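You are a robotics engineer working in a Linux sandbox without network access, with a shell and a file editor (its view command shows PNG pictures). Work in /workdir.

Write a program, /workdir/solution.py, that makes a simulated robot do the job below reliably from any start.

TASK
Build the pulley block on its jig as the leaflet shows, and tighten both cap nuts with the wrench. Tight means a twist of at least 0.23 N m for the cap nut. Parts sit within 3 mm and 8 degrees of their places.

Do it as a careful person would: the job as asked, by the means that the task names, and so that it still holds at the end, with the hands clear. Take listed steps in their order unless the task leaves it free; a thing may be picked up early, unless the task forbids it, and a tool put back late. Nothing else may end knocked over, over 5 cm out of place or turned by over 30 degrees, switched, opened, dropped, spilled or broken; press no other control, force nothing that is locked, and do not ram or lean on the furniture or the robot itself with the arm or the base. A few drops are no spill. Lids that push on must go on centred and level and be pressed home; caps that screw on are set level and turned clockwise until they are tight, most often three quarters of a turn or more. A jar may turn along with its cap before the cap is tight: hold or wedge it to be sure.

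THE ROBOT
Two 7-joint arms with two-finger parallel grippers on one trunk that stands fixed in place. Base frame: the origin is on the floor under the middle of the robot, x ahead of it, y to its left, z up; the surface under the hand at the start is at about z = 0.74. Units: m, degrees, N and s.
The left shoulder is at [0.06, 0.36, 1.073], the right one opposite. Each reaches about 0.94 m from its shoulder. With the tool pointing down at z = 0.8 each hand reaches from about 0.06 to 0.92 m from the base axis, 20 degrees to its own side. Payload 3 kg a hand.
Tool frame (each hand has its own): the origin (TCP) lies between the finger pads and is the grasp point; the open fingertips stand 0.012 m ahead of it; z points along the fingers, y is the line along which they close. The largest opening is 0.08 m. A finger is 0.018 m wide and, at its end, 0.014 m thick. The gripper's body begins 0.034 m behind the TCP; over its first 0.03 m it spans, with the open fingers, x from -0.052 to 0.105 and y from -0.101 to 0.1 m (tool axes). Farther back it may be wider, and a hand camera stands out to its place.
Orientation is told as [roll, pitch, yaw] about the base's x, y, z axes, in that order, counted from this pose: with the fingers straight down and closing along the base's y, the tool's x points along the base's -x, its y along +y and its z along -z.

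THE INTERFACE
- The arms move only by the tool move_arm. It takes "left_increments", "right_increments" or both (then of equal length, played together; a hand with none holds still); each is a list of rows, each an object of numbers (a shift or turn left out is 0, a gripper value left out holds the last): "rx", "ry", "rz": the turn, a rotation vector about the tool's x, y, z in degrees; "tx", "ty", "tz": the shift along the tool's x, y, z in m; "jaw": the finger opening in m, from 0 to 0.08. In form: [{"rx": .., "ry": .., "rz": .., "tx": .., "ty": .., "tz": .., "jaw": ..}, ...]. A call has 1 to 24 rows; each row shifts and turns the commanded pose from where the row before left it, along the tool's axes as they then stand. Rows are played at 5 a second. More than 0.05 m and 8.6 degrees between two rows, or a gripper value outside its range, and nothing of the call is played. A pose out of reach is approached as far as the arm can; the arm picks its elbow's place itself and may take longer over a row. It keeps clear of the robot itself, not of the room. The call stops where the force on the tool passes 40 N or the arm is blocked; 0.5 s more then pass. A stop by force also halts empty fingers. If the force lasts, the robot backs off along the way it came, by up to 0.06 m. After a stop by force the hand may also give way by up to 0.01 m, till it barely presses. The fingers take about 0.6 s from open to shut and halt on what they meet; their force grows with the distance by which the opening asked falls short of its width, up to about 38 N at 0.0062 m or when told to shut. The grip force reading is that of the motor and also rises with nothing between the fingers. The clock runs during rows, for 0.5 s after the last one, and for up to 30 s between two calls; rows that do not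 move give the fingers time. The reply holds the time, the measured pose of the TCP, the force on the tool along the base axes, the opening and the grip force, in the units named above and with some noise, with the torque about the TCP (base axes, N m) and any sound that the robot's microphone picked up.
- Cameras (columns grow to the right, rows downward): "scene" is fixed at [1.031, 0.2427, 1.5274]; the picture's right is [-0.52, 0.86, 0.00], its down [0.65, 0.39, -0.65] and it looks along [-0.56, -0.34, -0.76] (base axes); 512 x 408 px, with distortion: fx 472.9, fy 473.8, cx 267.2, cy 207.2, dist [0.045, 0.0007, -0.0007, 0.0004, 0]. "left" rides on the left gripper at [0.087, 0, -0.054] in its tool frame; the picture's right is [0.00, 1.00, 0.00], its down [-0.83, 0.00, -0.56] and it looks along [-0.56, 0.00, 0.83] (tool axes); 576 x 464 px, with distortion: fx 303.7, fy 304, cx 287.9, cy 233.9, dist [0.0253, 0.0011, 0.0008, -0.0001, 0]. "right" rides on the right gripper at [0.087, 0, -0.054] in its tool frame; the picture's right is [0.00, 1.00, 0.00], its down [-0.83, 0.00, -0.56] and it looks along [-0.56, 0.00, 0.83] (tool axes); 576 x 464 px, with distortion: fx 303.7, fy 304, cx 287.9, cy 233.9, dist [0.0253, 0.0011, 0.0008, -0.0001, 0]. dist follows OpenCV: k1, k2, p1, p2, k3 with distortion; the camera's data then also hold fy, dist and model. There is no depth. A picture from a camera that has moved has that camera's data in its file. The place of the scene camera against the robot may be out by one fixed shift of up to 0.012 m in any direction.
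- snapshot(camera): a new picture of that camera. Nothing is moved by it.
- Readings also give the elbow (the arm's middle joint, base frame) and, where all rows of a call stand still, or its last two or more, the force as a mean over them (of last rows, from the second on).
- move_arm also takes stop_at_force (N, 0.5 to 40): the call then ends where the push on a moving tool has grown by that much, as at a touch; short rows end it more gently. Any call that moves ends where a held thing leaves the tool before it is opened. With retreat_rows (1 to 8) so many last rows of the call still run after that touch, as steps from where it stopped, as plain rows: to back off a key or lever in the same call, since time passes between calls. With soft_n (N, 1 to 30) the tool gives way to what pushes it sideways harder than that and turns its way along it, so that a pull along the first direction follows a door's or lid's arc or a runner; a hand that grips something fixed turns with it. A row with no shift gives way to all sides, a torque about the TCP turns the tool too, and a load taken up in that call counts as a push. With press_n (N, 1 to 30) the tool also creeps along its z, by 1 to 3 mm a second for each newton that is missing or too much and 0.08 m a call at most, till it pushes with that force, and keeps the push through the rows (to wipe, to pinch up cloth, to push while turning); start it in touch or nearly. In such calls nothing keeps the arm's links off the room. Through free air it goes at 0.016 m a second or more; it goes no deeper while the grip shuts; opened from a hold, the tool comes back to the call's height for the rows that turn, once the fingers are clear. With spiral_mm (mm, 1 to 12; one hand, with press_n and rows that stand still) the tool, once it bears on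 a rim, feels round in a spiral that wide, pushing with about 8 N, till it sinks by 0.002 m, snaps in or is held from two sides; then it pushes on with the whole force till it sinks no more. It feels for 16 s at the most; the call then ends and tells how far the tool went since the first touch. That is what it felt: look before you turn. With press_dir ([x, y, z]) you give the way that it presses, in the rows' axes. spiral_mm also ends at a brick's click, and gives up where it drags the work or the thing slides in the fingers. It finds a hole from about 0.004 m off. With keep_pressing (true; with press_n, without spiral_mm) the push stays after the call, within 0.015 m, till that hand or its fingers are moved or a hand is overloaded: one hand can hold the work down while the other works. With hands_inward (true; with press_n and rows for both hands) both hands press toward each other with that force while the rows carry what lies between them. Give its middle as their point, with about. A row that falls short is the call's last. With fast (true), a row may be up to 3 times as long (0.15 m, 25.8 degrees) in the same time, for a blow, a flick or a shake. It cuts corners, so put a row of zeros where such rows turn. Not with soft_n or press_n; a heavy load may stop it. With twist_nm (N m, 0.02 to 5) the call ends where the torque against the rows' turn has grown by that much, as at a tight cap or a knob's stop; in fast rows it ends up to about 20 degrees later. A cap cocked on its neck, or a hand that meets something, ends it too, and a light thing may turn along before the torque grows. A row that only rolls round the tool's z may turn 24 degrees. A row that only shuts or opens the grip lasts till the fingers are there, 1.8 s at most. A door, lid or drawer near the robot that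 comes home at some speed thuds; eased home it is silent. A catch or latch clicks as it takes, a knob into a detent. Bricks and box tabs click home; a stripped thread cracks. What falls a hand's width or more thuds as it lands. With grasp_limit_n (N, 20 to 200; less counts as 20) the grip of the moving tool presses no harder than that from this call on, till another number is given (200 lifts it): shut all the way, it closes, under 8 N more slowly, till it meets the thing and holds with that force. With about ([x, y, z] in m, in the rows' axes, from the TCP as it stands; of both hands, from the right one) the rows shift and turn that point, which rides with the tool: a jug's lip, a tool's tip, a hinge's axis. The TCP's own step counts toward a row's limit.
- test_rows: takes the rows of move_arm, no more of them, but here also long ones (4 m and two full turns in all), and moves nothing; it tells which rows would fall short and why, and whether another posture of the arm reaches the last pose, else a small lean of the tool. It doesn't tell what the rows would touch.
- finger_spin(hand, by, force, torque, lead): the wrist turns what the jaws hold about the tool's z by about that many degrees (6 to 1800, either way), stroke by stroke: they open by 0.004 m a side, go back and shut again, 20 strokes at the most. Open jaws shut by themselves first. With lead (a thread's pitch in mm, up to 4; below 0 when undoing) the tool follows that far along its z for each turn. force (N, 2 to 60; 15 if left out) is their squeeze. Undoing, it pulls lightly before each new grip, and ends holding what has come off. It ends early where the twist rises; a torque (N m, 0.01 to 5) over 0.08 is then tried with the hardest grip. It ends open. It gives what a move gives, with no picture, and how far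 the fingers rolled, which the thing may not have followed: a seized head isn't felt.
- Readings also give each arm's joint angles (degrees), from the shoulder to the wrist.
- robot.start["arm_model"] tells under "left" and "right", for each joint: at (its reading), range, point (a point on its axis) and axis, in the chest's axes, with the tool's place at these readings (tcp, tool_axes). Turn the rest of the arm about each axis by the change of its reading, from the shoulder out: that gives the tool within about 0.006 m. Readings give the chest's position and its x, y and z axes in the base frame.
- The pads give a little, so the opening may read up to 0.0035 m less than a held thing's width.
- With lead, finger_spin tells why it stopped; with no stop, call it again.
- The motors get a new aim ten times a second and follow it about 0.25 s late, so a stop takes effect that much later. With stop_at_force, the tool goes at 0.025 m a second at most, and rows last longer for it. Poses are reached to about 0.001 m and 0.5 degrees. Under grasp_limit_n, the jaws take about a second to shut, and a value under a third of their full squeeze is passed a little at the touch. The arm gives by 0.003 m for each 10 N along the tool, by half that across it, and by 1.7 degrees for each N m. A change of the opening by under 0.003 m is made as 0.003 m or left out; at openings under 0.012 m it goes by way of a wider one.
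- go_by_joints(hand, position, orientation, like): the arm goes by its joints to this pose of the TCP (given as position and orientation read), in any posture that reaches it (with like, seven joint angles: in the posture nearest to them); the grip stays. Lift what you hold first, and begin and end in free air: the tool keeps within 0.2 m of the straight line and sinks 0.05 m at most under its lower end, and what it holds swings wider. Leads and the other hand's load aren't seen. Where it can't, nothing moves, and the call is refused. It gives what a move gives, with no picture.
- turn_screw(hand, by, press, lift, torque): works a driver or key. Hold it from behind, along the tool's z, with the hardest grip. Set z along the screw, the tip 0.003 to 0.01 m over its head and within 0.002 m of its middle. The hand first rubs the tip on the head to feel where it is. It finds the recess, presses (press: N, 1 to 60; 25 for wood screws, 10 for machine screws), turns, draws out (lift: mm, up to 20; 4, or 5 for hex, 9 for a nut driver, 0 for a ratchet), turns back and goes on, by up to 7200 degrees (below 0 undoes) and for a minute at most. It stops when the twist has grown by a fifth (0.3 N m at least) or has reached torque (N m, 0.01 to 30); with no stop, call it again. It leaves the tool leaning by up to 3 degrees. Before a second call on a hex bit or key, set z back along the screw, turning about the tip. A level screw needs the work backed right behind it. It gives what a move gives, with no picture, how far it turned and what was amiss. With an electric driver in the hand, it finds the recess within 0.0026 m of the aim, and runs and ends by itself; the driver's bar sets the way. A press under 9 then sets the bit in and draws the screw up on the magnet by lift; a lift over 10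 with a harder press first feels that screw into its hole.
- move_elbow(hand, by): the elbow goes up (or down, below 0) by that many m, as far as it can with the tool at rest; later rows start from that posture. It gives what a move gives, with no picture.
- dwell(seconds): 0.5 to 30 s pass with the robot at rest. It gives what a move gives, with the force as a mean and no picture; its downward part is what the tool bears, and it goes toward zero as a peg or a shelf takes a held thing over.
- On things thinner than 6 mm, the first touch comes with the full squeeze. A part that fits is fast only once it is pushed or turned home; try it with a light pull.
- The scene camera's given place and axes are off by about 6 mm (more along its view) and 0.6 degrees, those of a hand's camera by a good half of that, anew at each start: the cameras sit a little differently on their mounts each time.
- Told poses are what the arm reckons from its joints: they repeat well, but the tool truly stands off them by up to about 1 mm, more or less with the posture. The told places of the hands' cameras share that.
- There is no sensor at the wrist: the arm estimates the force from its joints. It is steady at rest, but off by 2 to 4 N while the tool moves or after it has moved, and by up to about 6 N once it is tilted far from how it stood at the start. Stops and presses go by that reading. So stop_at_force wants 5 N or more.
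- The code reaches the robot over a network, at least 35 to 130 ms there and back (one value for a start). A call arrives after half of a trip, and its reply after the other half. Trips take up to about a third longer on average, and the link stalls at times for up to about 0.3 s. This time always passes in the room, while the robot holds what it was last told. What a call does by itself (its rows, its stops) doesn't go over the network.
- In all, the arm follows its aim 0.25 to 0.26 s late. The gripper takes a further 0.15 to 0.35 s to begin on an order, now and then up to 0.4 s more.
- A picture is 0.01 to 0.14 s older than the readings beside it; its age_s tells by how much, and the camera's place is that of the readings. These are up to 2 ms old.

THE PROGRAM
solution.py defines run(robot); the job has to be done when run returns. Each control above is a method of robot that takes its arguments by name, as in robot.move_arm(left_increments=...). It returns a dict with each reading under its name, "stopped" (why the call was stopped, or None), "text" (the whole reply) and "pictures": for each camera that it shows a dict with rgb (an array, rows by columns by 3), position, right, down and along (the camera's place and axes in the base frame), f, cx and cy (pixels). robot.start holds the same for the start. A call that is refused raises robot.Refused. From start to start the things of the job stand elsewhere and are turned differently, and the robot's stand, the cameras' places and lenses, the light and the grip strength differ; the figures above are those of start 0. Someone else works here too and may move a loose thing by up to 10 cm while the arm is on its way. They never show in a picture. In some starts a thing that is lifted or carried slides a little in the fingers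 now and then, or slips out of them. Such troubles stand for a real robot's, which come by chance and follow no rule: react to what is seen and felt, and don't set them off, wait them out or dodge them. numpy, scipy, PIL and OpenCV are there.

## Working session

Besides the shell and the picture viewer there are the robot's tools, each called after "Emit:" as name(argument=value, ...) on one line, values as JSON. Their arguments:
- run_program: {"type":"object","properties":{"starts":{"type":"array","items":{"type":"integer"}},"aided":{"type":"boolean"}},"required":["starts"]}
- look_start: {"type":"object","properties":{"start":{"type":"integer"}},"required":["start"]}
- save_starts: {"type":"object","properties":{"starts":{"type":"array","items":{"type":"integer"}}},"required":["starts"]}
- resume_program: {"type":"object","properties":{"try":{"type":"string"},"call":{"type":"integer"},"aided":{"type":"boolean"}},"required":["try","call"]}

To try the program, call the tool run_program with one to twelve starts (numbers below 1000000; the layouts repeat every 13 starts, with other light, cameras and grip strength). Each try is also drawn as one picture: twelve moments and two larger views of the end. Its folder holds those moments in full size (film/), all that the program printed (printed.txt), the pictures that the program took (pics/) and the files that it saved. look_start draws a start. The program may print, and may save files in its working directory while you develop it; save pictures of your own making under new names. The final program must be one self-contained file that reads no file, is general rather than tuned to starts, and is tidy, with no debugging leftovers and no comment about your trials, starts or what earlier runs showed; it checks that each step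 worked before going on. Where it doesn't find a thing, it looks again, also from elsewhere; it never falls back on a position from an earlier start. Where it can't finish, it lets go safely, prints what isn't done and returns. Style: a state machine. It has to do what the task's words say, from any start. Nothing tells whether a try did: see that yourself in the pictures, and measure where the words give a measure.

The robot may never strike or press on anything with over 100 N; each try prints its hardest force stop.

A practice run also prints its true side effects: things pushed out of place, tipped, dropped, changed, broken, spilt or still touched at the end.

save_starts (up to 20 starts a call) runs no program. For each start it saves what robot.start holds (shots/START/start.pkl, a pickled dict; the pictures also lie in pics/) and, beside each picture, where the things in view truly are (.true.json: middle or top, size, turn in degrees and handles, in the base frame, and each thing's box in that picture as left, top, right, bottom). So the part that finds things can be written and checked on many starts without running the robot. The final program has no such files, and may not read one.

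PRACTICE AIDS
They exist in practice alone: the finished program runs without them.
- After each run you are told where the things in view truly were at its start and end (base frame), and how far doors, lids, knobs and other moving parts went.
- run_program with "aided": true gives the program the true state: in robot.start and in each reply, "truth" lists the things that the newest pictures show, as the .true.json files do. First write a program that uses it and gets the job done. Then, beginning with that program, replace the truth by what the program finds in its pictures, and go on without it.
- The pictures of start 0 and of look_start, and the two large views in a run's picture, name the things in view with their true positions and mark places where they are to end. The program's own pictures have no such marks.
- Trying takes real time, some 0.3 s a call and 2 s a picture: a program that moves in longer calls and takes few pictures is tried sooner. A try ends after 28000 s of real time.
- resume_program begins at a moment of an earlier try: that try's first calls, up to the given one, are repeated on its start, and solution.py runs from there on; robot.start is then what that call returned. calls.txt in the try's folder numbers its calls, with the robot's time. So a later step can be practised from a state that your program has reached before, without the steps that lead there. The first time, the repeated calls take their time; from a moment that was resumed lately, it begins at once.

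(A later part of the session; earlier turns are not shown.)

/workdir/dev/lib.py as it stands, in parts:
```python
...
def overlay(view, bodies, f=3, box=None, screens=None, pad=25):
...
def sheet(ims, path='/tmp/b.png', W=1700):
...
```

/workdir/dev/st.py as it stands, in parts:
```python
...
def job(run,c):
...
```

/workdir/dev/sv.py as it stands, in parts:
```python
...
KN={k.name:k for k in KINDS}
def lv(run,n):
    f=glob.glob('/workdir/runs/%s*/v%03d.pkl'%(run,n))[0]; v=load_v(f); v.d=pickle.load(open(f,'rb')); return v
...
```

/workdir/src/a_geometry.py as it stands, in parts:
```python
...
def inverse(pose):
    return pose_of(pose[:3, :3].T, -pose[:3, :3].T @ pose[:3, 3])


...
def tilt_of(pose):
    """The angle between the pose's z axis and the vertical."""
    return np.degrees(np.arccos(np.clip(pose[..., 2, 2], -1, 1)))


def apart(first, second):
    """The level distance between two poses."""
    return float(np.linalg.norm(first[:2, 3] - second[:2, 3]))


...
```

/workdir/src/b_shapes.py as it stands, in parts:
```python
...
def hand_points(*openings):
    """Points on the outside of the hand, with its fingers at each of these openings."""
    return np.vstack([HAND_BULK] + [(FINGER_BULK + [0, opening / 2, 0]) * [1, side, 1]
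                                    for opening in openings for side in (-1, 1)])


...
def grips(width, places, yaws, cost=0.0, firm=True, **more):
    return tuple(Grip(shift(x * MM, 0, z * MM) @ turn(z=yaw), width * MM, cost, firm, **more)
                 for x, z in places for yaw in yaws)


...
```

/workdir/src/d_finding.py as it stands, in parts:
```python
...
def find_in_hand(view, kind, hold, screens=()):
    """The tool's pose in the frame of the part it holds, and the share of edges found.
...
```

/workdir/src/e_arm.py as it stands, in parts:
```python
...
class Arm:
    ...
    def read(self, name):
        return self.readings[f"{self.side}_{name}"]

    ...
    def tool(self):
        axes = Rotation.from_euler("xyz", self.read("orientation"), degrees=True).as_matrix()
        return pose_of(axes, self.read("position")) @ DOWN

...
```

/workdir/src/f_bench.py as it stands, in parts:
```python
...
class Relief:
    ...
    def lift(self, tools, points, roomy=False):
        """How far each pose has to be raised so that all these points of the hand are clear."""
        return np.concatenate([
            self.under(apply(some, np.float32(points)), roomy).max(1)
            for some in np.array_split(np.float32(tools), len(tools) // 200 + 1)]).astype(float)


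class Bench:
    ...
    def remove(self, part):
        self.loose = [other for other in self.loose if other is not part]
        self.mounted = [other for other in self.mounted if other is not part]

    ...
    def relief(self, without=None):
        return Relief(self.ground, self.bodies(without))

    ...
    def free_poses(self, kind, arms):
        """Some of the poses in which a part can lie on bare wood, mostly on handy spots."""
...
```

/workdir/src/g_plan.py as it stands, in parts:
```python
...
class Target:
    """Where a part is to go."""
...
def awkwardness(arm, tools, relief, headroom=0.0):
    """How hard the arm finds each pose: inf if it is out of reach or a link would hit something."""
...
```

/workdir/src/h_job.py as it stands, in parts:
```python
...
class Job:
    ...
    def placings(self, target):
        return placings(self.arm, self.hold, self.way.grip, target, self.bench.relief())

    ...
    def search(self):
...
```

```bash
cd /workdir && for f in dev/hook.py dev/res.py dev/sv.py dev/st.py dev/sub.py dev/mk.sh dev/lg.sh dev/lib.py; do echo "## $f"; cat $f; done; ls runs | tail -20; ls shots; df -h . | tail -1
```

```text
## dev/hook.py


# ---- dev hook ----
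import pickle as _pk, time as _tm, traceback as _tb
_log = open('log.txt', 'w'); _jlog = open('joints.txt', 'w'); _n = [0]; _tag = ['']; _calls = [0]; _job = [None]; _truth = [None]; _t = [0]
def LOG(*a):
    with np.printoptions(precision=2, suppress=True, linewidth=200):
        print(*[round(float(x), 2) if isinstance(x, (float, np.floating)) else x for x in a], file=_log, flush=True)
def P6(T):
    return None if T is None else '(%.1f %.1f %.1f y%.1f t%.1f)' % (*(T[:3, 3] * 1000 - [0, 0, 740]), heading(T[:, 0]), tilt_of(T))
def D6(a, b): return step_between(a, b) * [1e3, 1e3, 1e3, 1, 1, 1]
_View_init = View.__init__
def _vinit(self, picture, camera, tool=None, opening=None):
    _View_init(self, picture, camera, tool, opening); self.n = _n[0]
    p = {k: v for k, v in picture.items() if k != 'rgb'}
    p['png'] = cv2.imencode('.png', np.asarray(picture['rgb']))[1]
    j = _job[0]
    _pk.dump(dict(pic=p, camera=camera, tool=tool, opening=opening, tag=_tag[0], truth=_truth[0], hold=j.hold, part=j.part and (j.part.kind.name, j.part.pose),
                  jig=j.bench and j.bench.jig, mounted=j.bench and [(q.kind.name, q.pose) for q in j.bench.mounted], loose=j.bench and [(q.kind.name, q.pose) for q in j.bench.loose]), open('v%03d.pkl' % _n[0], 'wb')); _n[0] += 1
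View.__init__ = _vinit
class _Robot:
    def __init__(s, r): s._r = r
    def __getattr__(s, k):
        f = getattr(s._r, k)
        if k in ('start', 'Refused'): return f
        def g(**kw):
            r = f(**kw); _calls[0] += 1; _t[0] = r.get('time_s', _t[0])
            if k == 'snapshot': _truth[0] = r.get('truth')
            else: print(_calls[0], k, *[r.get(h + x) for h in ('left', 'right') for x in ('_position', '_orientation', '_joint angles', '_elbow')], file=_jlog, flush=True)
            odd = [l for l in r['text'].split('\n') if l and not l.startswith(('left_', 'right_', 'chest', 'time_s', 'hardest press', 'stops so', 'left joints', 'right joints', 'picture'))]
            if odd and k != 'snapshot': LOG('      !', _calls[0], k, [a for a in kw if 'incr' not in a][:1], ' | '.join(odd).split('; the commanded')[0].replace('the force on the tool changed by as much as was asked', 'touch')[:230])
            return r
        return g
def _true(kind, p):
    c = [t for t in _truth[0] or [] if kind.name.split()[-1] in t['name']]
    if not c: return ''
    t = min(c, key=lambda t: np.linalg.norm(np.array(t['centre']) - p))
    return 'true%s y%s t%s' % (np.round((np.array(t['centre']) - p) * 1e3).astype(int).tolist(), t.get('yaw'), t.get('tilt'))
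def _wrap(name, say):
    f = globals()[name]
    def g(*a, **k):
        r = f(*a, **k); say(r, *a, **k); return r
    globals()[name] = g
_wrap('calibrate', lambda r, v, j: LOG('   cal', D6(CAMERA_MOUNT, r[0]), P6(r[1]), r[2]))
_wrap('find_in_hand', lambda r, v, kind, hold, *a: LOG('   hand v%d' % v.n, D6(EYE, inverse(r[0]) @ hold @ EYE)[3:], 'mid', (apply(inverse(r[0]), kind.centre) - apply(inverse(hold), kind.centre)) * 1e3, 'sh', r[1], 'w', v.opening * 1e3, _true(kind, apply(v.tool @ inverse(r[0]), kind.centre))))
_wrap('find_pivoted', lambda r, v, kind, hold, *a: LOG('   pivot v%d' % v.n, D6(EYE, inverse(r[0]) @ hold @ EYE)[3:], 'mid', (apply(inverse(r[0]), kind.centre) - apply(inverse(hold), kind.centre)) * 1e3, 'sh', r[1], 'w', v.opening * 1e3, _true(kind, apply(v.tool @ inverse(r[0]), kind.centre))))
Job.see_hold.__defaults__ = Job.see_hold.__defaults__[:-1] + (find_in_hand,)
_wrap('find_on_stud', lambda r, v, kind, seat, *a: LOG('   stud v%d' % v[-1].n, D6(seat, r[0]), 'sh', r[1], _true(kind, apply(r[0], kind.centre))))
_wrap('sightings', lambda r, m, kind, *a: _tag[0] == 'inspect' and LOG('   seen v%d' % m.views[-1].n, [(P6(p.pose), _true(kind, p.middle)) for p in r]))
_wrap('find_fallen', lambda r, v, kind, *a: LOG('   fallen v%d' % v[-1].n, r and (P6(r.pose), _true(kind, r.middle))))
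_wrap('refine', lambda r, v, kind, pose, *a: _tag[0] in ('pick', 'put_back') and LOG('   refine v%d' % v[-1].n, (r[0][:3, 3] - pose[:3, 3]) * 1e3, D6(pose, r[0])[3:], 'sh', r[1], _true(kind, apply(r[0], kind.centre))))
_wrap('find_through_ring', lambda r, v, pose, w: LOG('   through v%d' % v.n, D6(pose, r), P6(r), _true(nut, apply(r, nut.centre))))
_rh = Job.ring_height
def _r(self):
    r = _rh(self); LOG('   ring', r * 1e3, P6(self.arm.tool @ inverse(self.hold)), np.array(self.arm.read('wrist_force')), np.array(self.arm.read('ft_torque')), _true(nut, self.seat(self.steps[0])[:3, 3])); return r
Job.ring_height = _r
_feel = Arm.feel
def _f(self, *a):
    r = _feel(self, *a); LOG('   feel short', r * 1e3, P6(self.tool), np.array(self.read('wrist_force'))); return r
Arm.feel = _f
def _state(name):
    f = getattr(Job, name)
    def g(self):
        _tag[0] = name; _job[0] = self; t = _tm.process_time()
        if name not in ('choose', 'plan', 'carry'): LOG(name.upper(), self.part.kind.name if self.part else '', 'call', _calls[0], 't%d' % _t[0], 'v%d' % _n[0])
        if name == 'choose' and self.bench and self.hold is None and self.steps:
            b = self.bench
            _pk.dump(dict(jig=b.jig, leaflet=b.leaflet, top=b.top, ground=b.ground, light=b.rails, parts=[(p.kind.name, p.pose) for p in b.loose], mounted=[(p.kind.name, p.pose) for p in b.mounted],
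                          arms=[(a.side, a.mount, a.jig) for a in self.arms], arm=self.arm.side, steps=len(self.steps), nuts={k: b.mounted.index(v) for k, v in self.nuts.items()}, home=self.wrench_home), open('c%04d.pkl' % _calls[0], 'wb'))
        try: r = f(self)
        except Exception as e:
            LOG('   EXC', repr(e), '' if isinstance(e, Hindered) else _tb.format_exc()); raise
        if name == 'plan' and self.inspected: LOG('   plan', self.way and (self.way.arm.side, P6(self.way.tool), round(self.way.cost, 1), self.way.firm), 'clearing' * self.clearing)
        if name == 'survey': LOG('   loose', [(p.kind.name[-4:], *np.round(p.middle[:2] * 1e3).astype(int).tolist()) for p in self.bench.loose])
        if _tm.process_time() - t > 25: LOG('   cpu', _tm.process_time() - t, 'MB', __import__('resource').getrusage(0).ru_maxrss // 1024)
        return r
    setattr(Job, name, g)
for _s in State: _state(_s.name.lower())
def run(robot):
    Job(_Robot(robot)).run()
## dev/res.py


import glob as _glob
_KN = {k.name: k for k in KINDS}
def restore(robot, run, c, v=None):
    """A Job as it was at the CHOOSE at call c; with v, holding what view v holds."""
    d = _glob.glob('/workdir/runs/%s*' % run)[0]; s = _pk.load(open(d + '/c%04d.pkl' % c, 'rb'))
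    st = robot.start
    if 'arm_model' not in st: st['arm_model'] = _pk.load(open('/workdir/shots/0/start.pkl', 'rb'))['arm_model']
    j = Job(_Robot(robot)); _job[0] = j
    b = j.bench = Bench(s['jig'], s['leaflet']); b.fixed = s['ground']; b.top, b.ground, b.rails = s['top'], s['ground'], s['light']
    b.loose = [Part(_KN[n], p) for n, p in s['parts']]; b.mounted = [Part(_KN[n], p) for n, p in s['mounted']]
    for a, (side, mount, jig) in zip(j.arms, s['arms']):
        a.mount, a.jig = mount, jig
        if side == s['arm']: j.arm = a
    j.steps = list(STEPS[len(STEPS) - s['steps']:]); j.nuts = {k: b.mounted[i] for k, i in s['nuts'].items()}; j.wrench_home = s['home']; j.surveys = 1
    if v is not None:
        w = _pk.load(open(d + '/v%03d.pkl' % v, 'rb')); kind = _KN[w['part'][0]]
        j.arm = min(j.arms, key=lambda a: -np.linalg.norm(a.tool[:3, 3] - a.home[:3, 3])); b.move_jig(j.arm.jig)
        j.part = min((p for p in b.loose if p.kind is kind), key=lambda p: apart(p.pose, w['part'][1])); b.loose.remove(j.part); j.part.pose = w['part'][1]
        j.hold = w['hold']; j.way = Pick(j.arm, j.part.pose @ j.hold, kind.grips[0], True, 0)
        if kind is wrench and j.wrench_home is None: j.wrench_home = j.part.pose
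    return j
## dev/sv.py
exec(open('/workdir/dev/lib.py').read())
KN={k.name:k for k in KINDS}
def lv(run,n):
    f=glob.glob('/workdir/runs/%s*/v%03d.pkl'%(run,n))[0]; v=load_v(f); v.d=pickle.load(open(f,'rb')); return v
def runs_views(run):
    d=glob.glob('/workdir/runs/%s'%run)[0]; out=[]
    for f in sorted(glob.glob(d+'/v*.pkl')):
        try: w=pickle.load(open(f,'rb'))
        except Exception: continue
        out.append((int(f[-7:-4]),w['tag'],w['part'] and w['part'][0],w['hold'] is not None))
    return out
if __name__=='__main__' and sys.argv[0].endswith('sv.py'):
    run=sys.argv[1]; ims=[]
    for n in sys.argv[2:]:
        v=lv(run,int(n)); im=v.rgb.astype(np.uint8)[::-1,::-1].copy(); cv2.putText(im,n+' '+v.tag,(5,20),0,0.6,(0,255,0),2); ims.append(im)
    sheet(ims,W=576*min(3,len(ims)))
## dev/st.py
exec(open('/workdir/dev/sv.py').read())
class Fake:
    class Refused(Exception): pass
    def __init__(s,n): s.start=pickle.load(open('/workdir/shots/%d/start.pkl'%(n%13),'rb'))
def job(run,c):
    d=glob.glob('/workdir/runs/%s'%run)[0]; s=pickle.load(open(d+'/c%04d.pkl'%c,'rb'))
    j=Job(Fake(int(d.split('start')[-1])))
    b=j.bench=Bench(s['jig'],s['leaflet']); b.fixed=s['ground']; b.top,b.ground,b.rails=s['top'],s['ground'],s['light']
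    b.loose=[Part(KN[n],p) for n,p in s['parts']]; b.mounted=[Part(KN[n],p) for n,p in s['mounted']]
    for a,(side,mount,jig) in zip(j.arms,s['arms']):
        a.mount,a.jig=mount,jig
        if side==s['arm']: j.arm=a
    j.steps=list(STEPS[len(STEPS)-s['steps']:]); j.nuts={k:b.mounted[i] for k,i in s['nuts'].items()}; j.wrench_home=s['home']; j.surveys=1
    return j
def bench_image(b,marks=(),scale=1):
    h=b.relief().tight-TABLE
    im=cv2.applyColorMap(np.uint8(np.clip(np.sqrt(h/0.1),0,1)*255),cv2.COLORMAP_TURBO)[:,:,::-1].copy()
    top=b.top.repeat(2,0).repeat(2,1); im[(h<=0)&top]=(120,90,50); im[(h<=0)&~top]=(0,0,0); im[(h<=0)&(b.rails.repeat(2,0).repeat(2,1)>0.3)]=(220,200,150)
    for p in marks: cv2.circle(im,tuple(np.rint((np.array(p)[:2]-AREA[0])/MM).astype(int).tolist()),2,(255,255,255),-1)
    return cv2.resize(np.ascontiguousarray(im.transpose(1,0,2)[::-1,::-1]),None,fx=scale,fy=scale,interpolation=cv2.INTER_AREA)
## dev/sub.py
def sub(path, old, new):
    path='/workdir/src/'+{'a':'a_geometry','b':'b_shapes','c':'c_vision','d':'d_finding','e':'e_arm','f':'f_bench','g':'g_plan','h':'h_job'}[path]+'.py'
    s=open(path).read(); assert s.count(old)==1,(path,old,s.count(old)); open(path,'w').write(s.replace(old,new))
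def between(path, start, end, new):
    p='/workdir/src/'+{'a':'a_geometry','b':'b_shapes','c':'c_vision','d':'d_finding','e':'e_arm','f':'f_bench','g':'g_plan','h':'h_job'}[path]+'.py'
    s=open(p).read(); assert s.count(start)==1,(start,s.count(start)); i=s.index(start); j=s.index(end,i) if end else len(s); open(p,'w').write(s[:i]+new+s[j:])
## dev/mk.sh
#!/bin/bash
cd /workdir; cat src/[a-z]_*.py dev/hook.py $1 > solution.py; python -m py_compile solution.py
## dev/lg.sh
#!/bin/bash
sed 's/np.float64//g; s/np.True_/T/; s/np.False_/F/; s/  */ /g' /workdir/runs/$1/log.txt | cut -c1-${2:-190}
## dev/lib.py
"""Loads the source parts for offline work."""
import glob, pickle, json, sys, time
for _f in sorted(glob.glob('/workdir/src/[a-y]_*.py')):
    exec(compile(open(_f).read(), _f, 'exec'))
def read_tool(rd,h):
    return pose_of(Rotation.from_euler('xyz',rd[h+'_orientation'],degrees=True).as_matrix()@np.diag([-1.,1,-1]), rd[h+'_position'])
def overlay(view, bodies, f=3, box=None, screens=None, pad=25):
    px=[visible_edges(view,s,p,view.fingers() if screens is None else screens)[1] for s,p in bodies]
    allp=np.vstack(px)
    if box is None:
        if not len(allp): return np.zeros((10,10,3),np.uint8)
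        lo=np.maximum(allp.min(0)-pad,0).astype(int); hi=np.minimum(allp.max(0)+pad,view.size).astype(int)
    else: lo,hi=np.array(box[:2]),np.array(box[2:])
    im=cv2.resize(view.rgb[lo[1]:hi[1],lo[0]:hi[0]].astype(np.uint8),None,fx=f,fy=f,interpolation=cv2.INTER_CUBIC)
    cols=[(0,255,0),(0,255,255),(255,0,255),(255,255,255),(60,120,255)]
    for k,p in enumerate(px):
        for q in p: cv2.circle(im,tuple(np.round(((q-lo+0.5)*f-0.5)*16).astype(int).tolist()),int(16*(1.0 if f>=2 else 0.6)),cols[k%5],-1,cv2.LINE_AA,4)
    return im[::-1,::-1]
def sheet(ims, path='/tmp/b.png', W=1700):
    rows=[];cur=[];w=0
    for im in ims:
        im=im[:,:W]
        if w+im.shape[1]>W: rows.append(cur);cur=[];w=0
        cur.append(im);w+=im.shape[1]
    rows.append(cur); out=[]
    for r in rows:
        h=max(i.shape[0] for i in r); o=np.zeros((h,W,3),np.uint8);x=0
        for i in r: o[:i.shape[0],x:x+i.shape[1]]=i; x+=i.shape[1]
        out.append(o)
    cv2.imwrite(path,np.vstack(out)[:,:,::-1])
NOMINAL = pose_of(np.column_stack([[0,1,0],[-0.82708,0,-0.56208],[-0.56208,0,0.82708]]), (0.0875,0,-0.054))
def load_run4(mount):
    import re
    V=[]
    for l in open('/workdir/runs/004_start0/printed.txt'):
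        m=re.match(r'v(\d+) \S+ (\[.*?\]) (\[.*?\])',l)
        if m:
            p=pickle.load(open('/workdir/runs/004_start0/v%02d.pkl'%int(m[1]),'rb'))['pic']
            tool=pose_of(told_camera(p)[:3,:3]@NOMINAL[:3,:3].T, eval(m[2]))
            V.append(View(p,tool@mount,tool,0.08))
    return V
np.set_printoptions(precision=4,suppress=True,linewidth=160)
def topdown(v,x0,x1,y0,y1,z,res=0.25e-3,T=EYE,grid=0.01):
    xs=np.arange(x0,x1,res); ys=np.arange(y1,y0,-res)
    P=np.stack([*np.meshgrid(xs,ys),np.full((len(ys),len(xs)),z)],-1)
    im=cv2.remap(v.rgb,v.project(apply(T,P)).astype(np.float32),None,cv2.INTER_CUBIC).clip(0,255).astype(np.uint8)
    if grid:
        for x in np.arange(np.ceil(x0/grid)*grid,x1,grid):
            for y in np.arange(np.ceil(y0/grid)*grid,y1,grid):
                c=(int(round((x-x0)/res)),int(round((y1-y)/res))); cv2.circle(im,c,1,(0,255,0),-1)
            cv2.putText(im,'%d'%round(x*1000),(int((x-x0)/res)-10,10),0,0.33,(0,255,255))
        for y in np.arange(np.ceil(y0/grid)*grid,y1,grid): cv2.putText(im,'%d'%round(y*1000),(0,int((y1-y)/res)+3),0,0.33,(0,255,255))
    return im
from scipy.optimize import least_squares
def fit_shape(build, p0, sig, V, spans=(6,4,3,2,2), verbose=True):
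    """build(p dict) -> (list of (shape,pose), mount or None)"""
    names=list(p0); x=np.array([p0[k] for k in names],float); x0=x.copy(); sg=np.array([sig.get(k,sig.get('*',1.0)) for k in names])
    def allpts(x):
        bodies,mount=build(dict(zip(names,x))); out=[]
        for v,eye in zip(V,eyes):
            cam=v.camera if mount is None else v.tool@mount
            for s,p in bodies:
                p=p(v) if callable(p) else p
                pts,ways=s.edges(apply(inverse(p),eye)); out.append((v,cam,s,p,pts,ways))
        return out
    for span in spans:
        bodies,mount=build(dict(zip(names,x)))
        if mount is not None:
            for v in V: v.camera=v.tool@mount
        eyes=[v.camera[:3,3].copy() for v in V]
        meas=[]
        for v,cam,s,p,pts,ways in allpts(x):
            P=apply(p,pts); px=v.project(P); runs=v.project(apply(p,pts+ways*MM))-px
            keep=v.inside(px)&(np.linalg.norm(runs,axis=1)>0.1)
            others=[(s2,p2(v) if callable(p2) else p2) for s2,p2 in bodies]
            keep[keep]=~hidden(P[keep],cam[:3,3],others+([] if callable(bodies[0][1]) else v.fingers()))
            if not keep.any(): meas.append((keep,np.zeros((0,2)),np.zeros(0),np.zeros(0))); continue
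            n=unit(runs[keep,::-1]*[1,-1]); off,cl=nearest_edges(v,px[keep],n,span)
            meas.append((keep,n,(px[keep]*n).sum(1)+off,cl))
        def res(x):
            r=[]
            for (v,cam,s,p,pts,ways),(k,n,a,c) in zip(allpts(x),meas):
                r.append((v.pixels(apply(inverse(cam)@p,pts[k]))*n).sum(1)-a if len(k)==len(pts) else np.full(len(a),np.nan))
            return np.concatenate(r)
        r=res(x); cl=np.concatenate([m[3] for m in meas]); J=[]
        for i in range(len(x)):
            e=np.zeros(len(x)); e[i]=1e-4
            d=(res(x+e)-r)/1e-4
            if not np.isfinite(d).all() or abs(d).max()>100: d=(r-res(x-e))/1e-4
            J.append(np.where(np.isfinite(d)&(abs(d)<100),d,0))
        J=np.array(J).T; st=np.zeros(len(x))
        for wd in (span,span/2,span/3,span/4):
            w=cl/(1+((r+J@st)/wd)**2)**2
            H=J.T*w@J+np.diag(1/sg**2)
            st=-np.linalg.solve(H,J.T@(w*r)+(x-x0)/sg**2)
        x=x+st
    if verbose: print({k:round(float(a),2) for k,a in zip(names,x)}, 'share %.2f'%np.mean(cl*np.exp(-.5*(r+J@st)**2)), 'rms %.2f'%np.sqrt((w*(r+J@st)**2).sum()/w.sum()))
    return dict(zip(names,x))
def load_view(f,mount=NOMINAL):
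    d=pickle.load(open(f,'rb')); p=d['pic']; h=d['hand']
    tool=pose_of(told_camera(p)[:3,:3]@NOMINAL[:3,:3].T, d['rd'][h+'_position'])
    return View(p,tool@mount,tool,d['rd'][h+'_width'])

def colour_image(v):
    c=v.colours; im=np.zeros_like(v.rgb)
    for k,col in (('wood',(60,40,0)),('grey',(90,90,160)),('pale',(255,255,255)),('dark',(0,200,255)),('yellow',(255,220,0)),('red',(255,0,0))):
        im=im*(1-c[k][...,None])+c[k][...,None]*np.array(col)
    return im.astype(np.uint8)

def load_v(f):
    d=pickle.load(open(f,'rb')); p=dict(d['pic']); p['rgb']=cv2.imdecode(p.pop('png'),1)
    v=View(p,d['camera'],d['tool'],d['opening']); v.tag=d['tag']; v.truth=d['truth']; v.picture=p; return v
def survey_dir(s): return glob.glob('/workdir/runs/01[23]_start%d'%s)[0]
def load_survey(s):
    d=survey_dir(s); V=[load_v(f) for f in sorted(glob.glob(d+'/v*.pkl'))]
    st=pickle.load(open(d+'/state.pkl','rb')) if s!=11 else dict(jig=shift(.7807,-.111,.74)@turn(z=-89.9),leaflet=shift(.902,-.186,.74)@turn(z=-85.8))
    return V,st
def truth_of(V):
    T={}
    for v in V:
        for t in v.truth or []: T[(t['name'],)+tuple(np.round(t['centre'],3))]=t
    return list(T.values())
def P6(T):
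    return '(%.1f %.1f %.1f y%.1f t%.1f)' % (*(T[:3, 3] * 1000 - [0, 0, 740]), heading(T[:, 0]), tilt_of(T))
021_start3
021_start4
021_start5
021_start6
021_start7
021_start8
021_start9
022_start3
023_start0
023_start4
023_start5
023_start8
024_start1
024_start12
024_start2
024_start9
025_start16
025_start21
025_start23
025_start4
0
1
10
11
12
2
3
4
5
6
7
8
9
/dev/vda        252G  4.1G   78G   5% /
```

```bash
cd /workdir && bash dev/lg.sh 025_start23 | tail -40; cat runs/025_start23/printed.txt | tail; echo ------; bash dev/lg.sh 025_start21 | sed -n '70,100p'; bash dev/lg.sh 025_start21 | tail -22
```

```text
 refine v75 [-0.15 -0.37 -0.03] [-0.02 0.01 -0. ] sh 0.68 true[0, 0, 1] y-84.0 t0
 feel short -0.3 (679.0 94.9 12.7 y120.0 t179.5) [ 1.4 2. -0.3]
 hand v76 [-0.08 0.08 0. ] mid [-0.05 0.24 -0.45] sh 0.5 w 20.9 true[0, 0, 0] y-85.0 t0
MOUNT collar call 226 t578 v77
 hand v77 [ 0.1 -0.02 -0. ] mid [-0.01 -0.07 0. ] sh 0.54 w 20.9 true[0, 0, 1] y141.0 t0
 feel short 0.29 (703.8 20.5 46.4 y-14.9 t179.3) [ 0.8 2.8 -0.8]
 hand v78 [-0. -0.27 -0.01] mid [ 0. -0.07 0.17] sh 0.49 w 20.9 true[0, 0, 1] y140.0 t0
CHECK collar call 237 t601 v79
 stud v80 [ 0.02 -0.1 0.22 -0.95 -0.04 0. ] sh 0.71 true[0, 0, 0] y140.0 t0
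INSPECT hook call 242 t613 v81
 seen v83 [('(430.9 48.0 0.0 y0.8 t0.2)', 'true[1, 0, 1] y2.0 t0'), ('(431.0 47.9 13.0 y-3.2 t179.8)', 'true[1, -2, 1] y2.0 t0')]
 plan ('left', '(430.9 48.0 13.5 y0.8 t180.0)', (1.1), T) 
PICK hook call 249 t630 v84
 refine v84 [-0.26 -0.11 -0.01] [-0.01 -0.06 -0.22] sh 0.55 true[2, 0, 1] y2.0 t0
 feel short 0.6 (430.9 47.6 13.6 y0.7 t179.7) [-0.2 2.3 1.7]
 hand v85 [-0.58 -0.46 0.25] mid [-0.13 0.15 0.53] sh 0.47 w 26.2 true[2, -1, 0] y1.0 t1
MOUNT hook call 255 t647 v86
 hand v86 [-0.08 -0.4 0.01] mid [0.08 0.01 0.29] sh 0.53 w 26.2 true[-1, 0, 0] y-179.0 t1
 feel short -0.55 (704.1 19.9 49.9 y179.9 t178.9) [ 0. 0.9 -1.2]
 hand v87 [-0.51 -0.24 0.13] mid [-0.01 -0.01 0.06] sh 0.43 w 26.2 true[-1, 0, 0] y-179.0 t1
CHECK hook call 263 t675 v88
 stud v89 [-0.73 0.23 0.16 -0.87 3.29 -0.17] sh 0.66 true[-2, 0, 1] y-179.0 t4
INSPECT collar call 267 t683 v90
 seen v92 [('(815.1 98.8 -0.3 y0.0 t0.1)', 'true[0, 0, 0] y77.0 t0')]
 plan ('left', '(814.9 99.4 14.6 y105.0 t172.5)', (2.3), T) 
PICK collar call 274 t701 v93
 refine v93 [ 0.03 -0.2 -0.09] [-0.01 0.01 -0. ] sh 0.66 true[0, 0, 1] y77.0 t0
 feel short 0.13 (814.7 99.7 14.2 y105.1 t172.4) [-0.1 1.3 -0.6]
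 hand v94 [ 0. -0.3 -0.01] mid [ 0.02 0.09 -0. ] sh 0.53 w 20.5 true[0, 0, 0] y77.0 t0
MOUNT collar call 281 t716 v95
 hand v95 [ 0.22 16.55 -0.08] mid [-10.5 0.05 -11.93] sh 0.74 w 20.5 true[9, 0, -13] y-28.0 t0
STAGE collar call 284 t723 v96
STAGE collar call 284 t723 v96
STAGE collar call 284 t723 v96
STAGE collar call 284 t723 v96
STAGE collar call 284 t723 v96
STAGE collar call 284 t723 v96
STAGE collar call 284 t723 v96
STAGE collar call 284 t723 v96
FINISH collar call 284 t723 v96
Not done: the second collar on its stud
Not done: the cheek plate on both studs
Not done: a cap nut over the sheaves
Not done: a cap nut over the hook
Not done: tightening the nut over the hook
Not done: tightening the nut over the sheaves
Not done: the wrench back in its place
------
 feel short 0.06 (674.1 -131.8 61.3 y-164.7 t157.5) [-2.7 0.1 1.4]
 hand v56 [ 0.08 -0.03 0.14] mid [ 0.07 0.01 -0.07] sh 0.79 w 54.2 true[-1, 0, 0] y-174.0 t0
CHECK sheave call 189 t452 v57
 stud v58 [ 0.07 -0.64 0.29 -0.08 -0.14 0. ] sh 0.72 true[0, 0, 0] y-174.0 t0
INSPECT collar call 193 t460 v59
 seen v61 [('(559.6 -53.9 -0.4 y-0.0 t0.0)', 'true[0, 0, 1] y104.0 t0')]
 plan ('right', '(559.6 -53.9 13.5 y135.0 t180.0)', (2.4), T) 
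PICK collar call 200 t478 v62
 refine v62 [ 0. -0.06 -0.08] [-0.05 -0.04 -0. ] sh 0.71 true[0, 0, 1] y104.0 t0
 feel short -0.1 (559.9 -54.6 12.9 y135.4 t179.8) [-3.8 -0.9 0.9]
 hand v63 [-0.12 0.05 -0. ] mid [-0.03 -0.24 -0.26] sh 0.5 w 20.4 true[-1, 0, 1] y101.0 t0
MOUNT collar call 211 t501 v64
 hand v64 [-0. -0.18 0. ] mid [-0.01 0.1 0.07] sh 0.56 w 20.4 true[0, -1, 0] y-79.0 t0
 ! 219 move_arm ['stop_at_force'] stopped in row 23 (right hand): the force on the tool passed its limit at 40 N (the readings are from after the stop)
 feel short 0.33 (603.7 -129.7 46.5 y-44.9 t179.4) [-2.7 -1.2 0.1]
 hand v65 [-0.06 -0.23 0. ] mid [0. 0.06 0.14] sh 0.53 w 20.4 true[0, 0, 0] y-79.0 t0
CHECK collar call 222 t523 v66
 stud v67 [ 0.19 0.12 0.14 0. 0.12 -0. ] sh 0.73 true[0, 0, 1] y-79.0 t0
INSPECT hook call 226 t533 v68
 seen v70 [('(484.8 -123.9 0.1 y90.6 t0.3)', 'true[-1, 1, 1] y91.0 t0'), ('(484.9 -123.8 13.1 y86.6 t179.6)', 'true[1, 1, 1] y91.0 t0')]
 plan ('right', '(484.8 -123.8 13.5 y-89.4 t180.0)', (1.6), T) 
PICK hook call 233 t550 v71
 refine v71 [-0.02 0.04 -0.01] [ 0.03 -0.04 0.06] sh 0.66 true[0, 1, 1] y91.0 t0
 feel short 0.1 (485.1 -124.3 13.1 y-89.7 t179.7) [-2.8 -0.6 1.2]
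 hand v72 [-0.17 0.39 0.39] mid [ 0.04 -0.31 0.05] sh 0.67 w 26.5 true[0, 1, 0] y91.0 t1
MOUNT hook call 243 t570 v73
 hand v73 [0.12 0.15 0.14] mid [-0.42 -0.06 0.43] sh 0.57 w 26.5 true[-2, 0, 0] y-179.0 t0
 feel short -0.14 (604.6 -129.9 49.5 y0.5 t178.9) [-3.2 -1.7 0.9]
 hand v74 [-0.05 0.09 0.28] mid [-0.08 -0.15 0.12] sh 0.58 w 26.5 true[-2, 0, 0] y-179.0 t0
CHECK hook call 253 t590 v75
 stud v76 [-0.82 -0.07 0.13 0.4 3.57 -0.37] sh 0.7 true[-2, 0, 1] y-179.0 t4
 ! 429 finger_spin ['hand'] fingers rolled: 881.0 | strokes: 8
 ! 430 finger_spin ['hand'] fingers rolled: 900.0 | strokes: 6
 ! 431 finger_spin ['hand'] fingers rolled: 313.0 | strokes: 4 | stopped: the twist at the wrist rose to the torque asked for
 ! 432 finger_spin ['hand'] fingers rolled: 23.0 | strokes: 2 | stopped: the twist at the wrist rose to the torque asked for
 ! 433 finger_spin ['hand'] fingers rolled: 2.0 | strokes: 2 | stopped: the twist at the wrist rose to the torque asked for
 stud v122 [ 0.27 -0.07 -0.07 -0.21 -0.09 17.41] sh 0.62 true[0, 0, 0] y107.0 t0
INSPECT wrench call 439 t1389 v123
 seen v125 [('(478.1 -190.0 15.2 y180.0 t1.6)', 'true[1, 0, -1] y-180.0 t2')]
 plan ('left', '(406.1 -188.4 21.6 y-0.0 t162.0)', (4.2), F) 
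PICK wrench call 446 t1406 v126
 refine v126 [ 0.42 -0.06 -0.23] [-0.01 0.06 -0.59] sh 0.54 true[0, 0, -1] y-180.0 t2
 feel short 0.49 (406.5 -188.6 21.6 y0.0 t162.2) [ 0.8 1.2 -0.9]
 hand v127 [ 2.34 -0.4 0.14] mid [ 0.6 -0.12 0.06] sh 0.63 w 16.2 true[0, -1, -1] y-179.0 t4
STAGE wrench call 456 t1437 v128
STAGE wrench call 456 t1437 v128
STAGE wrench call 456 t1437 v128
STAGE wrench call 456 t1437 v128
STAGE wrench call 456 t1437 v128
STAGE wrench call 456 t1437 v128
STAGE wrench call 456 t1437 v128
STAGE wrench call 456 t1437 v128
FINISH wrench call 456 t1437 v128
```

```bash
cd /workdir && cat > /tmp/t1.py <<'E'
exec(open('/workdir/dev/st.py').read())
for run,c,vn in (('025_start21',439,127),('025_start23',267,95)):
    j=job(run,c); v=lv(run,vn); kind=KN[v.d['part'][0]]
    b=j.bench; arm=j.arms[0]
    part=min((p for p in b.loose if p.kind is kind),key=lambda p:apart(p.pose,v.d['part'][1])); b.remove(part)
    hold=v.d['hold']
    poses=b.free_poses(kind,j.arms); print(len(poses))
    t=Target(poses); relief=b.relief(); grip=kind.grips[0]
    e=placings(arm,hold,grip,t,relief); print('ends',len(e))
    leans=180-tilt_of(poses@hold); print(leans.min(),leans.max())
    tools=poses@hold; lifts=np.maximum(relief.lift(tools,hand_points(grip.width,grip.opening)),0); print(np.percentile(lifts,[0,10,50,90]))
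    tools[:,2,3]+=lifts; a=awkwardness(arm,tools,relief,0.07); print(np.isfinite(a).mean())
E
python /tmp/t1.py
```

```text
185
ends 0
19.35319498006632 19.35319498006635
[0.01   0.01   0.01   0.0206]
0.4702702702702703
500
ends 171
7.394849412823049 82.91809811445954
[0.     0.     0.0385 0.1147]
0.632
```

```bash
cd /workdir && cat > /tmp/t2.py <<'E'
exec(open('/workdir/dev/st.py').read())
v=lv('025_start23',95); kind=KN[v.d['part'][0]]; hold=v.d['hold']
h2,sh=find_in_hand(v,kind,hold); print(sh)
box=(190,130,390,330)
sheet([overlay(v,[(kind.shape,v.tool@inverse(hold)),(kind.shape,v.tool@inverse(h2))],4,box), cv2.resize(v.rgb[130:330,190:390].astype(np.uint8)[::-1,::-1],None,fx=4,fy=4)],W=1600)
E
python /tmp/t2.py; grep -h "hand v" runs/02[135]*/log.txt | awk '{print}' | python -c "
import sys,re
import numpy as np
n=0
for l in sys.stdin:
    m=re.search(r'mid \[(.*?)\]',l); d=np.array(m[1].split(),float); n+=1
    if np.linalg.norm(d)>2.5: print(re.sub(' +',' ',l.strip()))
print(n)"
```

```text
0.7350031572261453
hand v75 [0.01 0.42 0.01] mid [-3.69 -0.01 2.15] sh 0.55 w 21.0 true[-2, -2, 2] y87.0 t0
hand v59 [ 0.15 5.22 -0.12] mid [ 6.24 0.04 -3.36] sh 0.47 w 20.9 true[-5, 0, -4] y120.0 t1
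hand v77 [ 0.06 0.31 -0.01] mid [-2.17 -0.02 1.46] sh 0.64 w 20.2 true[-1, -1, 1] y-124.0 t0
hand v95 [1.75 1.85 0.86] mid [ -0.63 -0.3 -11.29] sh 0.53 w 18.4 true[2, 1, 2] y42.0 t90
hand v21 [-0.03 0.24 0.02] mid [-2.16 -0.03 1.58] sh 0.59 w 21.0 true[-2, -2, 2] y-31.0 t0
hand v68 [-0.05 0.42 0.01] mid [-2.77 -0.08 1.57] sh 0.61 w 20.6 true[-1, -2, 2] y163.0 t0
hand v182 [ 0.49 -2.61 -0.15] mid [ 0.31 -0.09 -6.36] sh 0.52 w 16.8 true[0, -4, -9] y-156.0 t2
hand v31 [ 0.86 -0.05 0.46] mid [0.24 0. 2.52] sh 0.7 w 53.3 true[0, -1, 1] y90.0 t1
hand v95 [ 0.22 16.55 -0.08] mid [-10.5 0.05 -11.93] sh 0.74 w 20.5 true[9, 0, -13] y-28.0 t0
406
```

View /tmp/b.png

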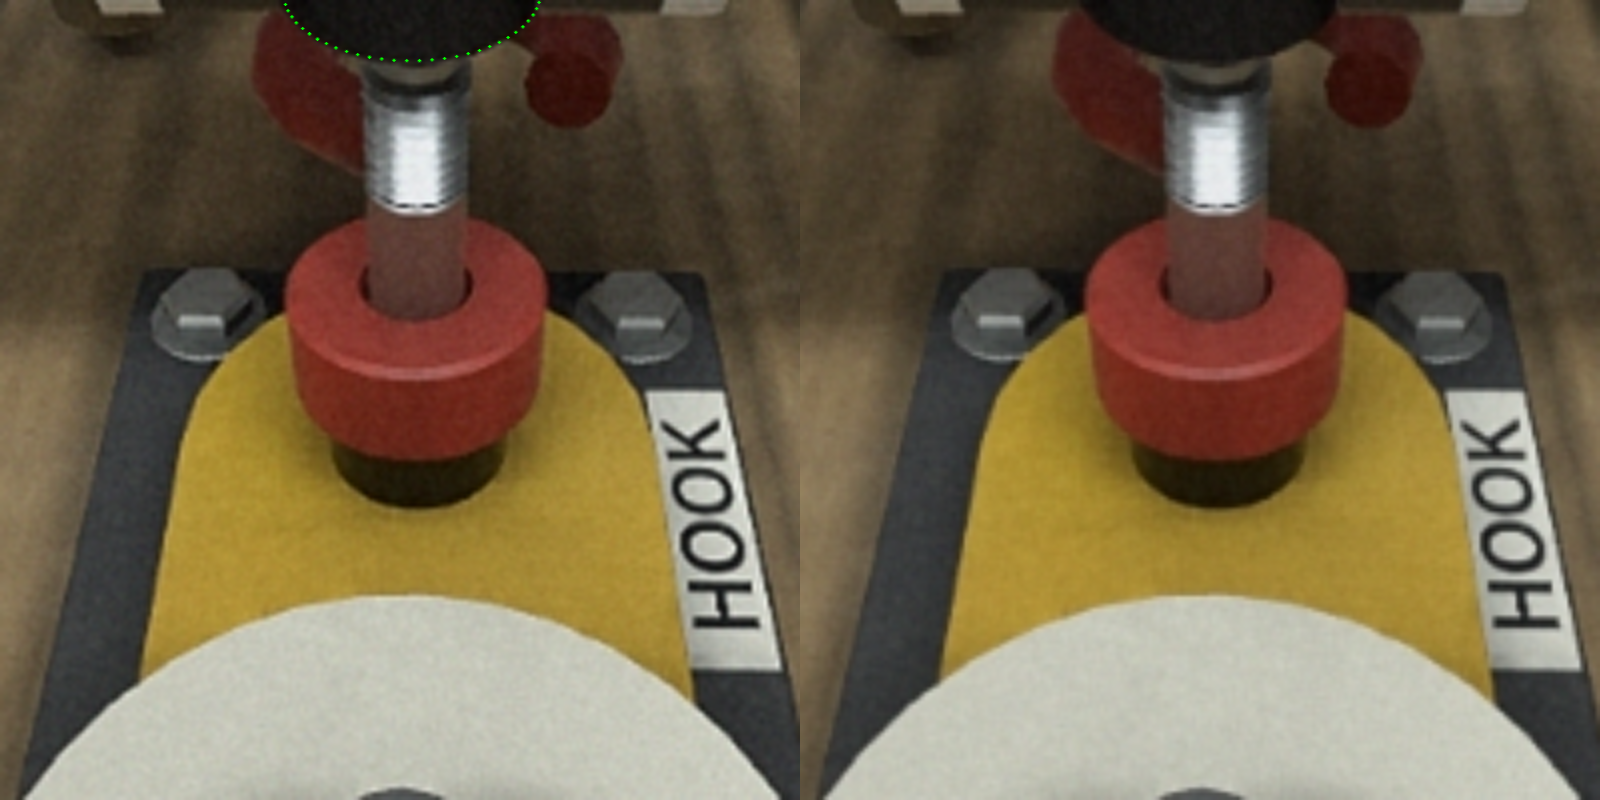

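```bash
cd /workdir && sed -i 's/box=(190,130,390,330)/box=(190,284,390,464)/; s/130:330,190:390/284:464,190:390/' /tmp/t2.py && python /tmp/t2.py
```

```text
0.7350031572261453
```

View /tmp/b.png

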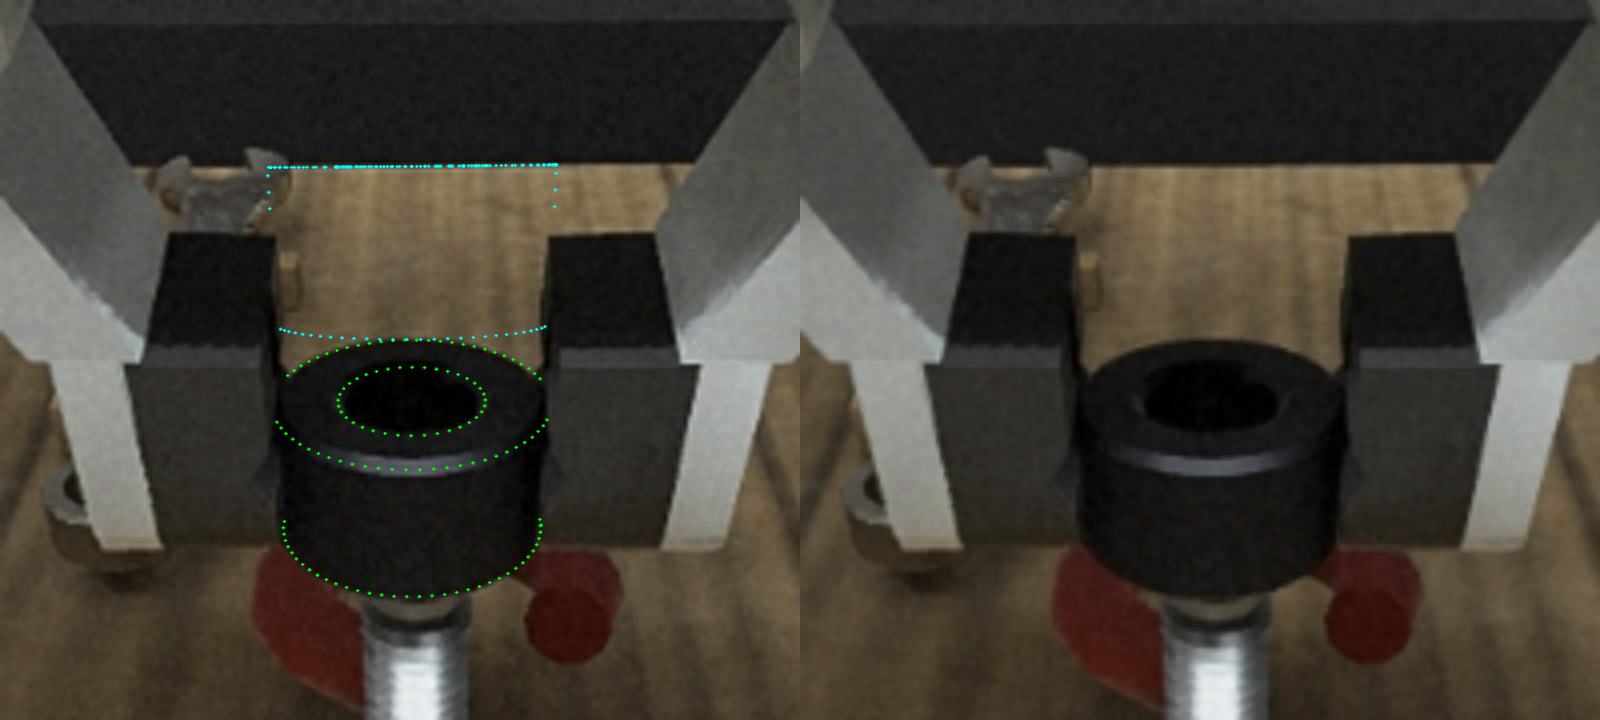

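Emit:
save_starts(starts=[1000,1001,1002,1003,1004,1005,1006,1007,1008,1009,1010,1011,1012,1013,1014,1015,1016,1017,1018,1019])

```text
shots/1000: start.pkl, pics/000_scene.true.json, pics/000_right.true.json, pics/000_left.true.json
shots/1001: start.pkl, pics/000_scene.true.json, pics/000_right.true.json, pics/000_left.true.json
shots/1002: start.pkl, pics/000_scene.true.json, pics/000_right.true.json, pics/000_left.true.json
shots/1003: start.pkl, pics/000_scene.true.json, pics/000_right.true.json, pics/000_left.true.json
shots/1004: start.pkl, pics/000_scene.true.json, pics/000_right.true.json, pics/000_left.true.json
shots/1005: start.pkl, pics/000_scene.true.json, pics/000_right.true.json, pics/000_left.true.json
shots/1006: start.pkl, pics/000_scene.true.json, pics/000_right.true.json, pics/000_left.true.json
shots/1007: start.pkl, pics/000_scene.true.json, pics/000_right.true.json, pics/000_left.true.json
shots/1008: start.pkl, pics/000_scene.true.json, pics/000_right.true.json, pics/000_left.true.json
shots/1009: start.pkl, pics/000_scene.true.json, pics/000_right.true.json, pics/000_left.true.json
shots/1010: start.pkl, pics/000_scene.true.json, pics/000_right.true.json, pics/000_left.true.json
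shots/1011: start.pkl, pics/000_scene.true.json, pics/000_right.true.json, pics/000_left.true.json
shots/1012: start.pkl, pics/000_scene.true.json, pics/000_right.true.json, pics/000_left.true.json
shots/1013: start.pkl, pics/000_scene.true.json, pics/000_right.true.json, pics/000_left.true.json
shots/1014: start.pkl, pics/000_scene.true.json, pics/000_right.true.json, pics/000_left.true.json
shots/1015: start.pkl, pics/000_scene.true.json, pics/000_right.true.json, pics/000_left.true.json
shots/1016: start.pkl, pics/000_scene.true.json, pics/000_right.true.json, pics/000_left.true.json
shots/1017: start.pkl, pics/000_scene.true.json, pics/000_right.true.json, pics/000_left.true.json
shots/1018: start.pkl, pics/000_scene.true.json, pics/000_right.true.json, pics/000_left.true.json
shots/1019: start.pkl, pics/000_scene.true.json, pics/000_right.true.json, pics/000_left.true.json
```

Emit:
save_starts(starts=[1020,1021,1022,1023,1024,1025,1026,1027,1028,1029,1030,1031,1032,1033,1034,1035,1036,1037,1038,1039])

```text
shots/1020: start.pkl, pics/000_scene.true.json, pics/000_right.true.json, pics/000_left.true.json
shots/1021: start.pkl, pics/000_scene.true.json, pics/000_right.true.json, pics/000_left.true.json
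shots/1022: start.pkl, pics/000_scene.true.json, pics/000_right.true.json, pics/000_left.true.json
shots/1023: start.pkl, pics/000_scene.true.json, pics/000_right.true.json, pics/000_left.true.json
shots/1024: start.pkl, pics/000_scene.true.json, pics/000_right.true.json, pics/000_left.true.json
shots/1025: start.pkl, pics/000_scene.true.json, pics/000_right.true.json, pics/000_left.true.json
shots/1026: start.pkl, pics/000_scene.true.json, pics/000_right.true.json, pics/000_left.true.json
shots/1027: start.pkl, pics/000_scene.true.json, pics/000_right.true.json, pics/000_left.true.json
shots/1028: start.pkl, pics/000_scene.true.json, pics/000_right.true.json, pics/000_left.true.json
shots/1029: start.pkl, pics/000_scene.true.json, pics/000_right.true.json, pics/000_left.true.json
shots/1030: start.pkl, pics/000_scene.true.json, pics/000_right.true.json, pics/000_left.true.json
shots/1031: start.pkl, pics/000_scene.true.json, pics/000_right.true.json, pics/000_left.true.json
shots/1032: start.pkl, pics/000_scene.true.json, pics/000_right.true.json, pics/000_left.true.json
shots/1033: start.pkl, pics/000_scene.true.json, pics/000_right.true.json, pics/000_left.true.json
shots/1034: start.pkl, pics/000_scene.true.json, pics/000_right.true.json, pics/000_left.true.json
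shots/1035: start.pkl, pics/000_scene.true.json, pics/000_right.true.json, pics/000_left.true.json
shots/1036: start.pkl, pics/000_scene.true.json, pics/000_right.true.json, pics/000_left.true.json
shots/1037: start.pkl, pics/000_scene.true.json, pics/000_right.true.json, pics/000_left.true.json
shots/1038: start.pkl, pics/000_scene.true.json, pics/000_right.true.json, pics/000_left.true.json
shots/1039: start.pkl, pics/000_scene.true.json, pics/000_right.true.json, pics/000_left.true.json
```

Emit:
save_starts(starts=[1040,1041,1042,1043,1044,1045,1046,1047,1048,1049,1050,1051,1052,1053,1054,1055,1056,1057,1058,1059])

```text
shots/1040: start.pkl, pics/000_scene.true.json, pics/000_right.true.json, pics/000_left.true.json
shots/1041: start.pkl, pics/000_scene.true.json, pics/000_right.true.json, pics/000_left.true.json
shots/1042: start.pkl, pics/000_scene.true.json, pics/000_right.true.json, pics/000_left.true.json
shots/1043: start.pkl, pics/000_scene.true.json, pics/000_right.true.json, pics/000_left.true.json
shots/1044: start.pkl, pics/000_scene.true.json, pics/000_right.true.json, pics/000_left.true.json
shots/1045: start.pkl, pics/000_scene.true.json, pics/000_right.true.json, pics/000_left.true.json
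shots/1046: start.pkl, pics/000_scene.true.json, pics/000_right.true.json, pics/000_left.true.json
shots/1047: start.pkl, pics/000_scene.true.json, pics/000_right.true.json, pics/000_left.true.json
shots/1048: start.pkl, pics/000_scene.true.json, pics/000_right.true.json, pics/000_left.true.json
shots/1049: start.pkl, pics/000_scene.true.json, pics/000_right.true.json, pics/000_left.true.json
shots/1050: start.pkl, pics/000_scene.true.json, pics/000_right.true.json, pics/000_left.true.json
shots/1051: start.pkl, pics/000_scene.true.json, pics/000_right.true.json, pics/000_left.true.json
shots/1052: start.pkl, pics/000_scene.true.json, pics/000_right.true.json, pics/000_left.true.json
shots/1053: start.pkl, pics/000_scene.true.json, pics/000_right.true.json, pics/000_left.true.json
shots/1054: start.pkl, pics/000_scene.true.json, pics/000_right.true.json, pics/000_left.true.json
shots/1055: start.pkl, pics/000_scene.true.json, pics/000_right.true.json, pics/000_left.true.json
shots/1056: start.pkl, pics/000_scene.true.json, pics/000_right.true.json, pics/000_left.true.json
shots/1057: start.pkl, pics/000_scene.true.json, pics/000_right.true.json, pics/000_left.true.json
shots/1058: start.pkl, pics/000_scene.true.json, pics/000_right.true.json, pics/000_left.true.json
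shots/1059: start.pkl, pics/000_scene.true.json, pics/000_right.true.json, pics/000_left.true.json
```

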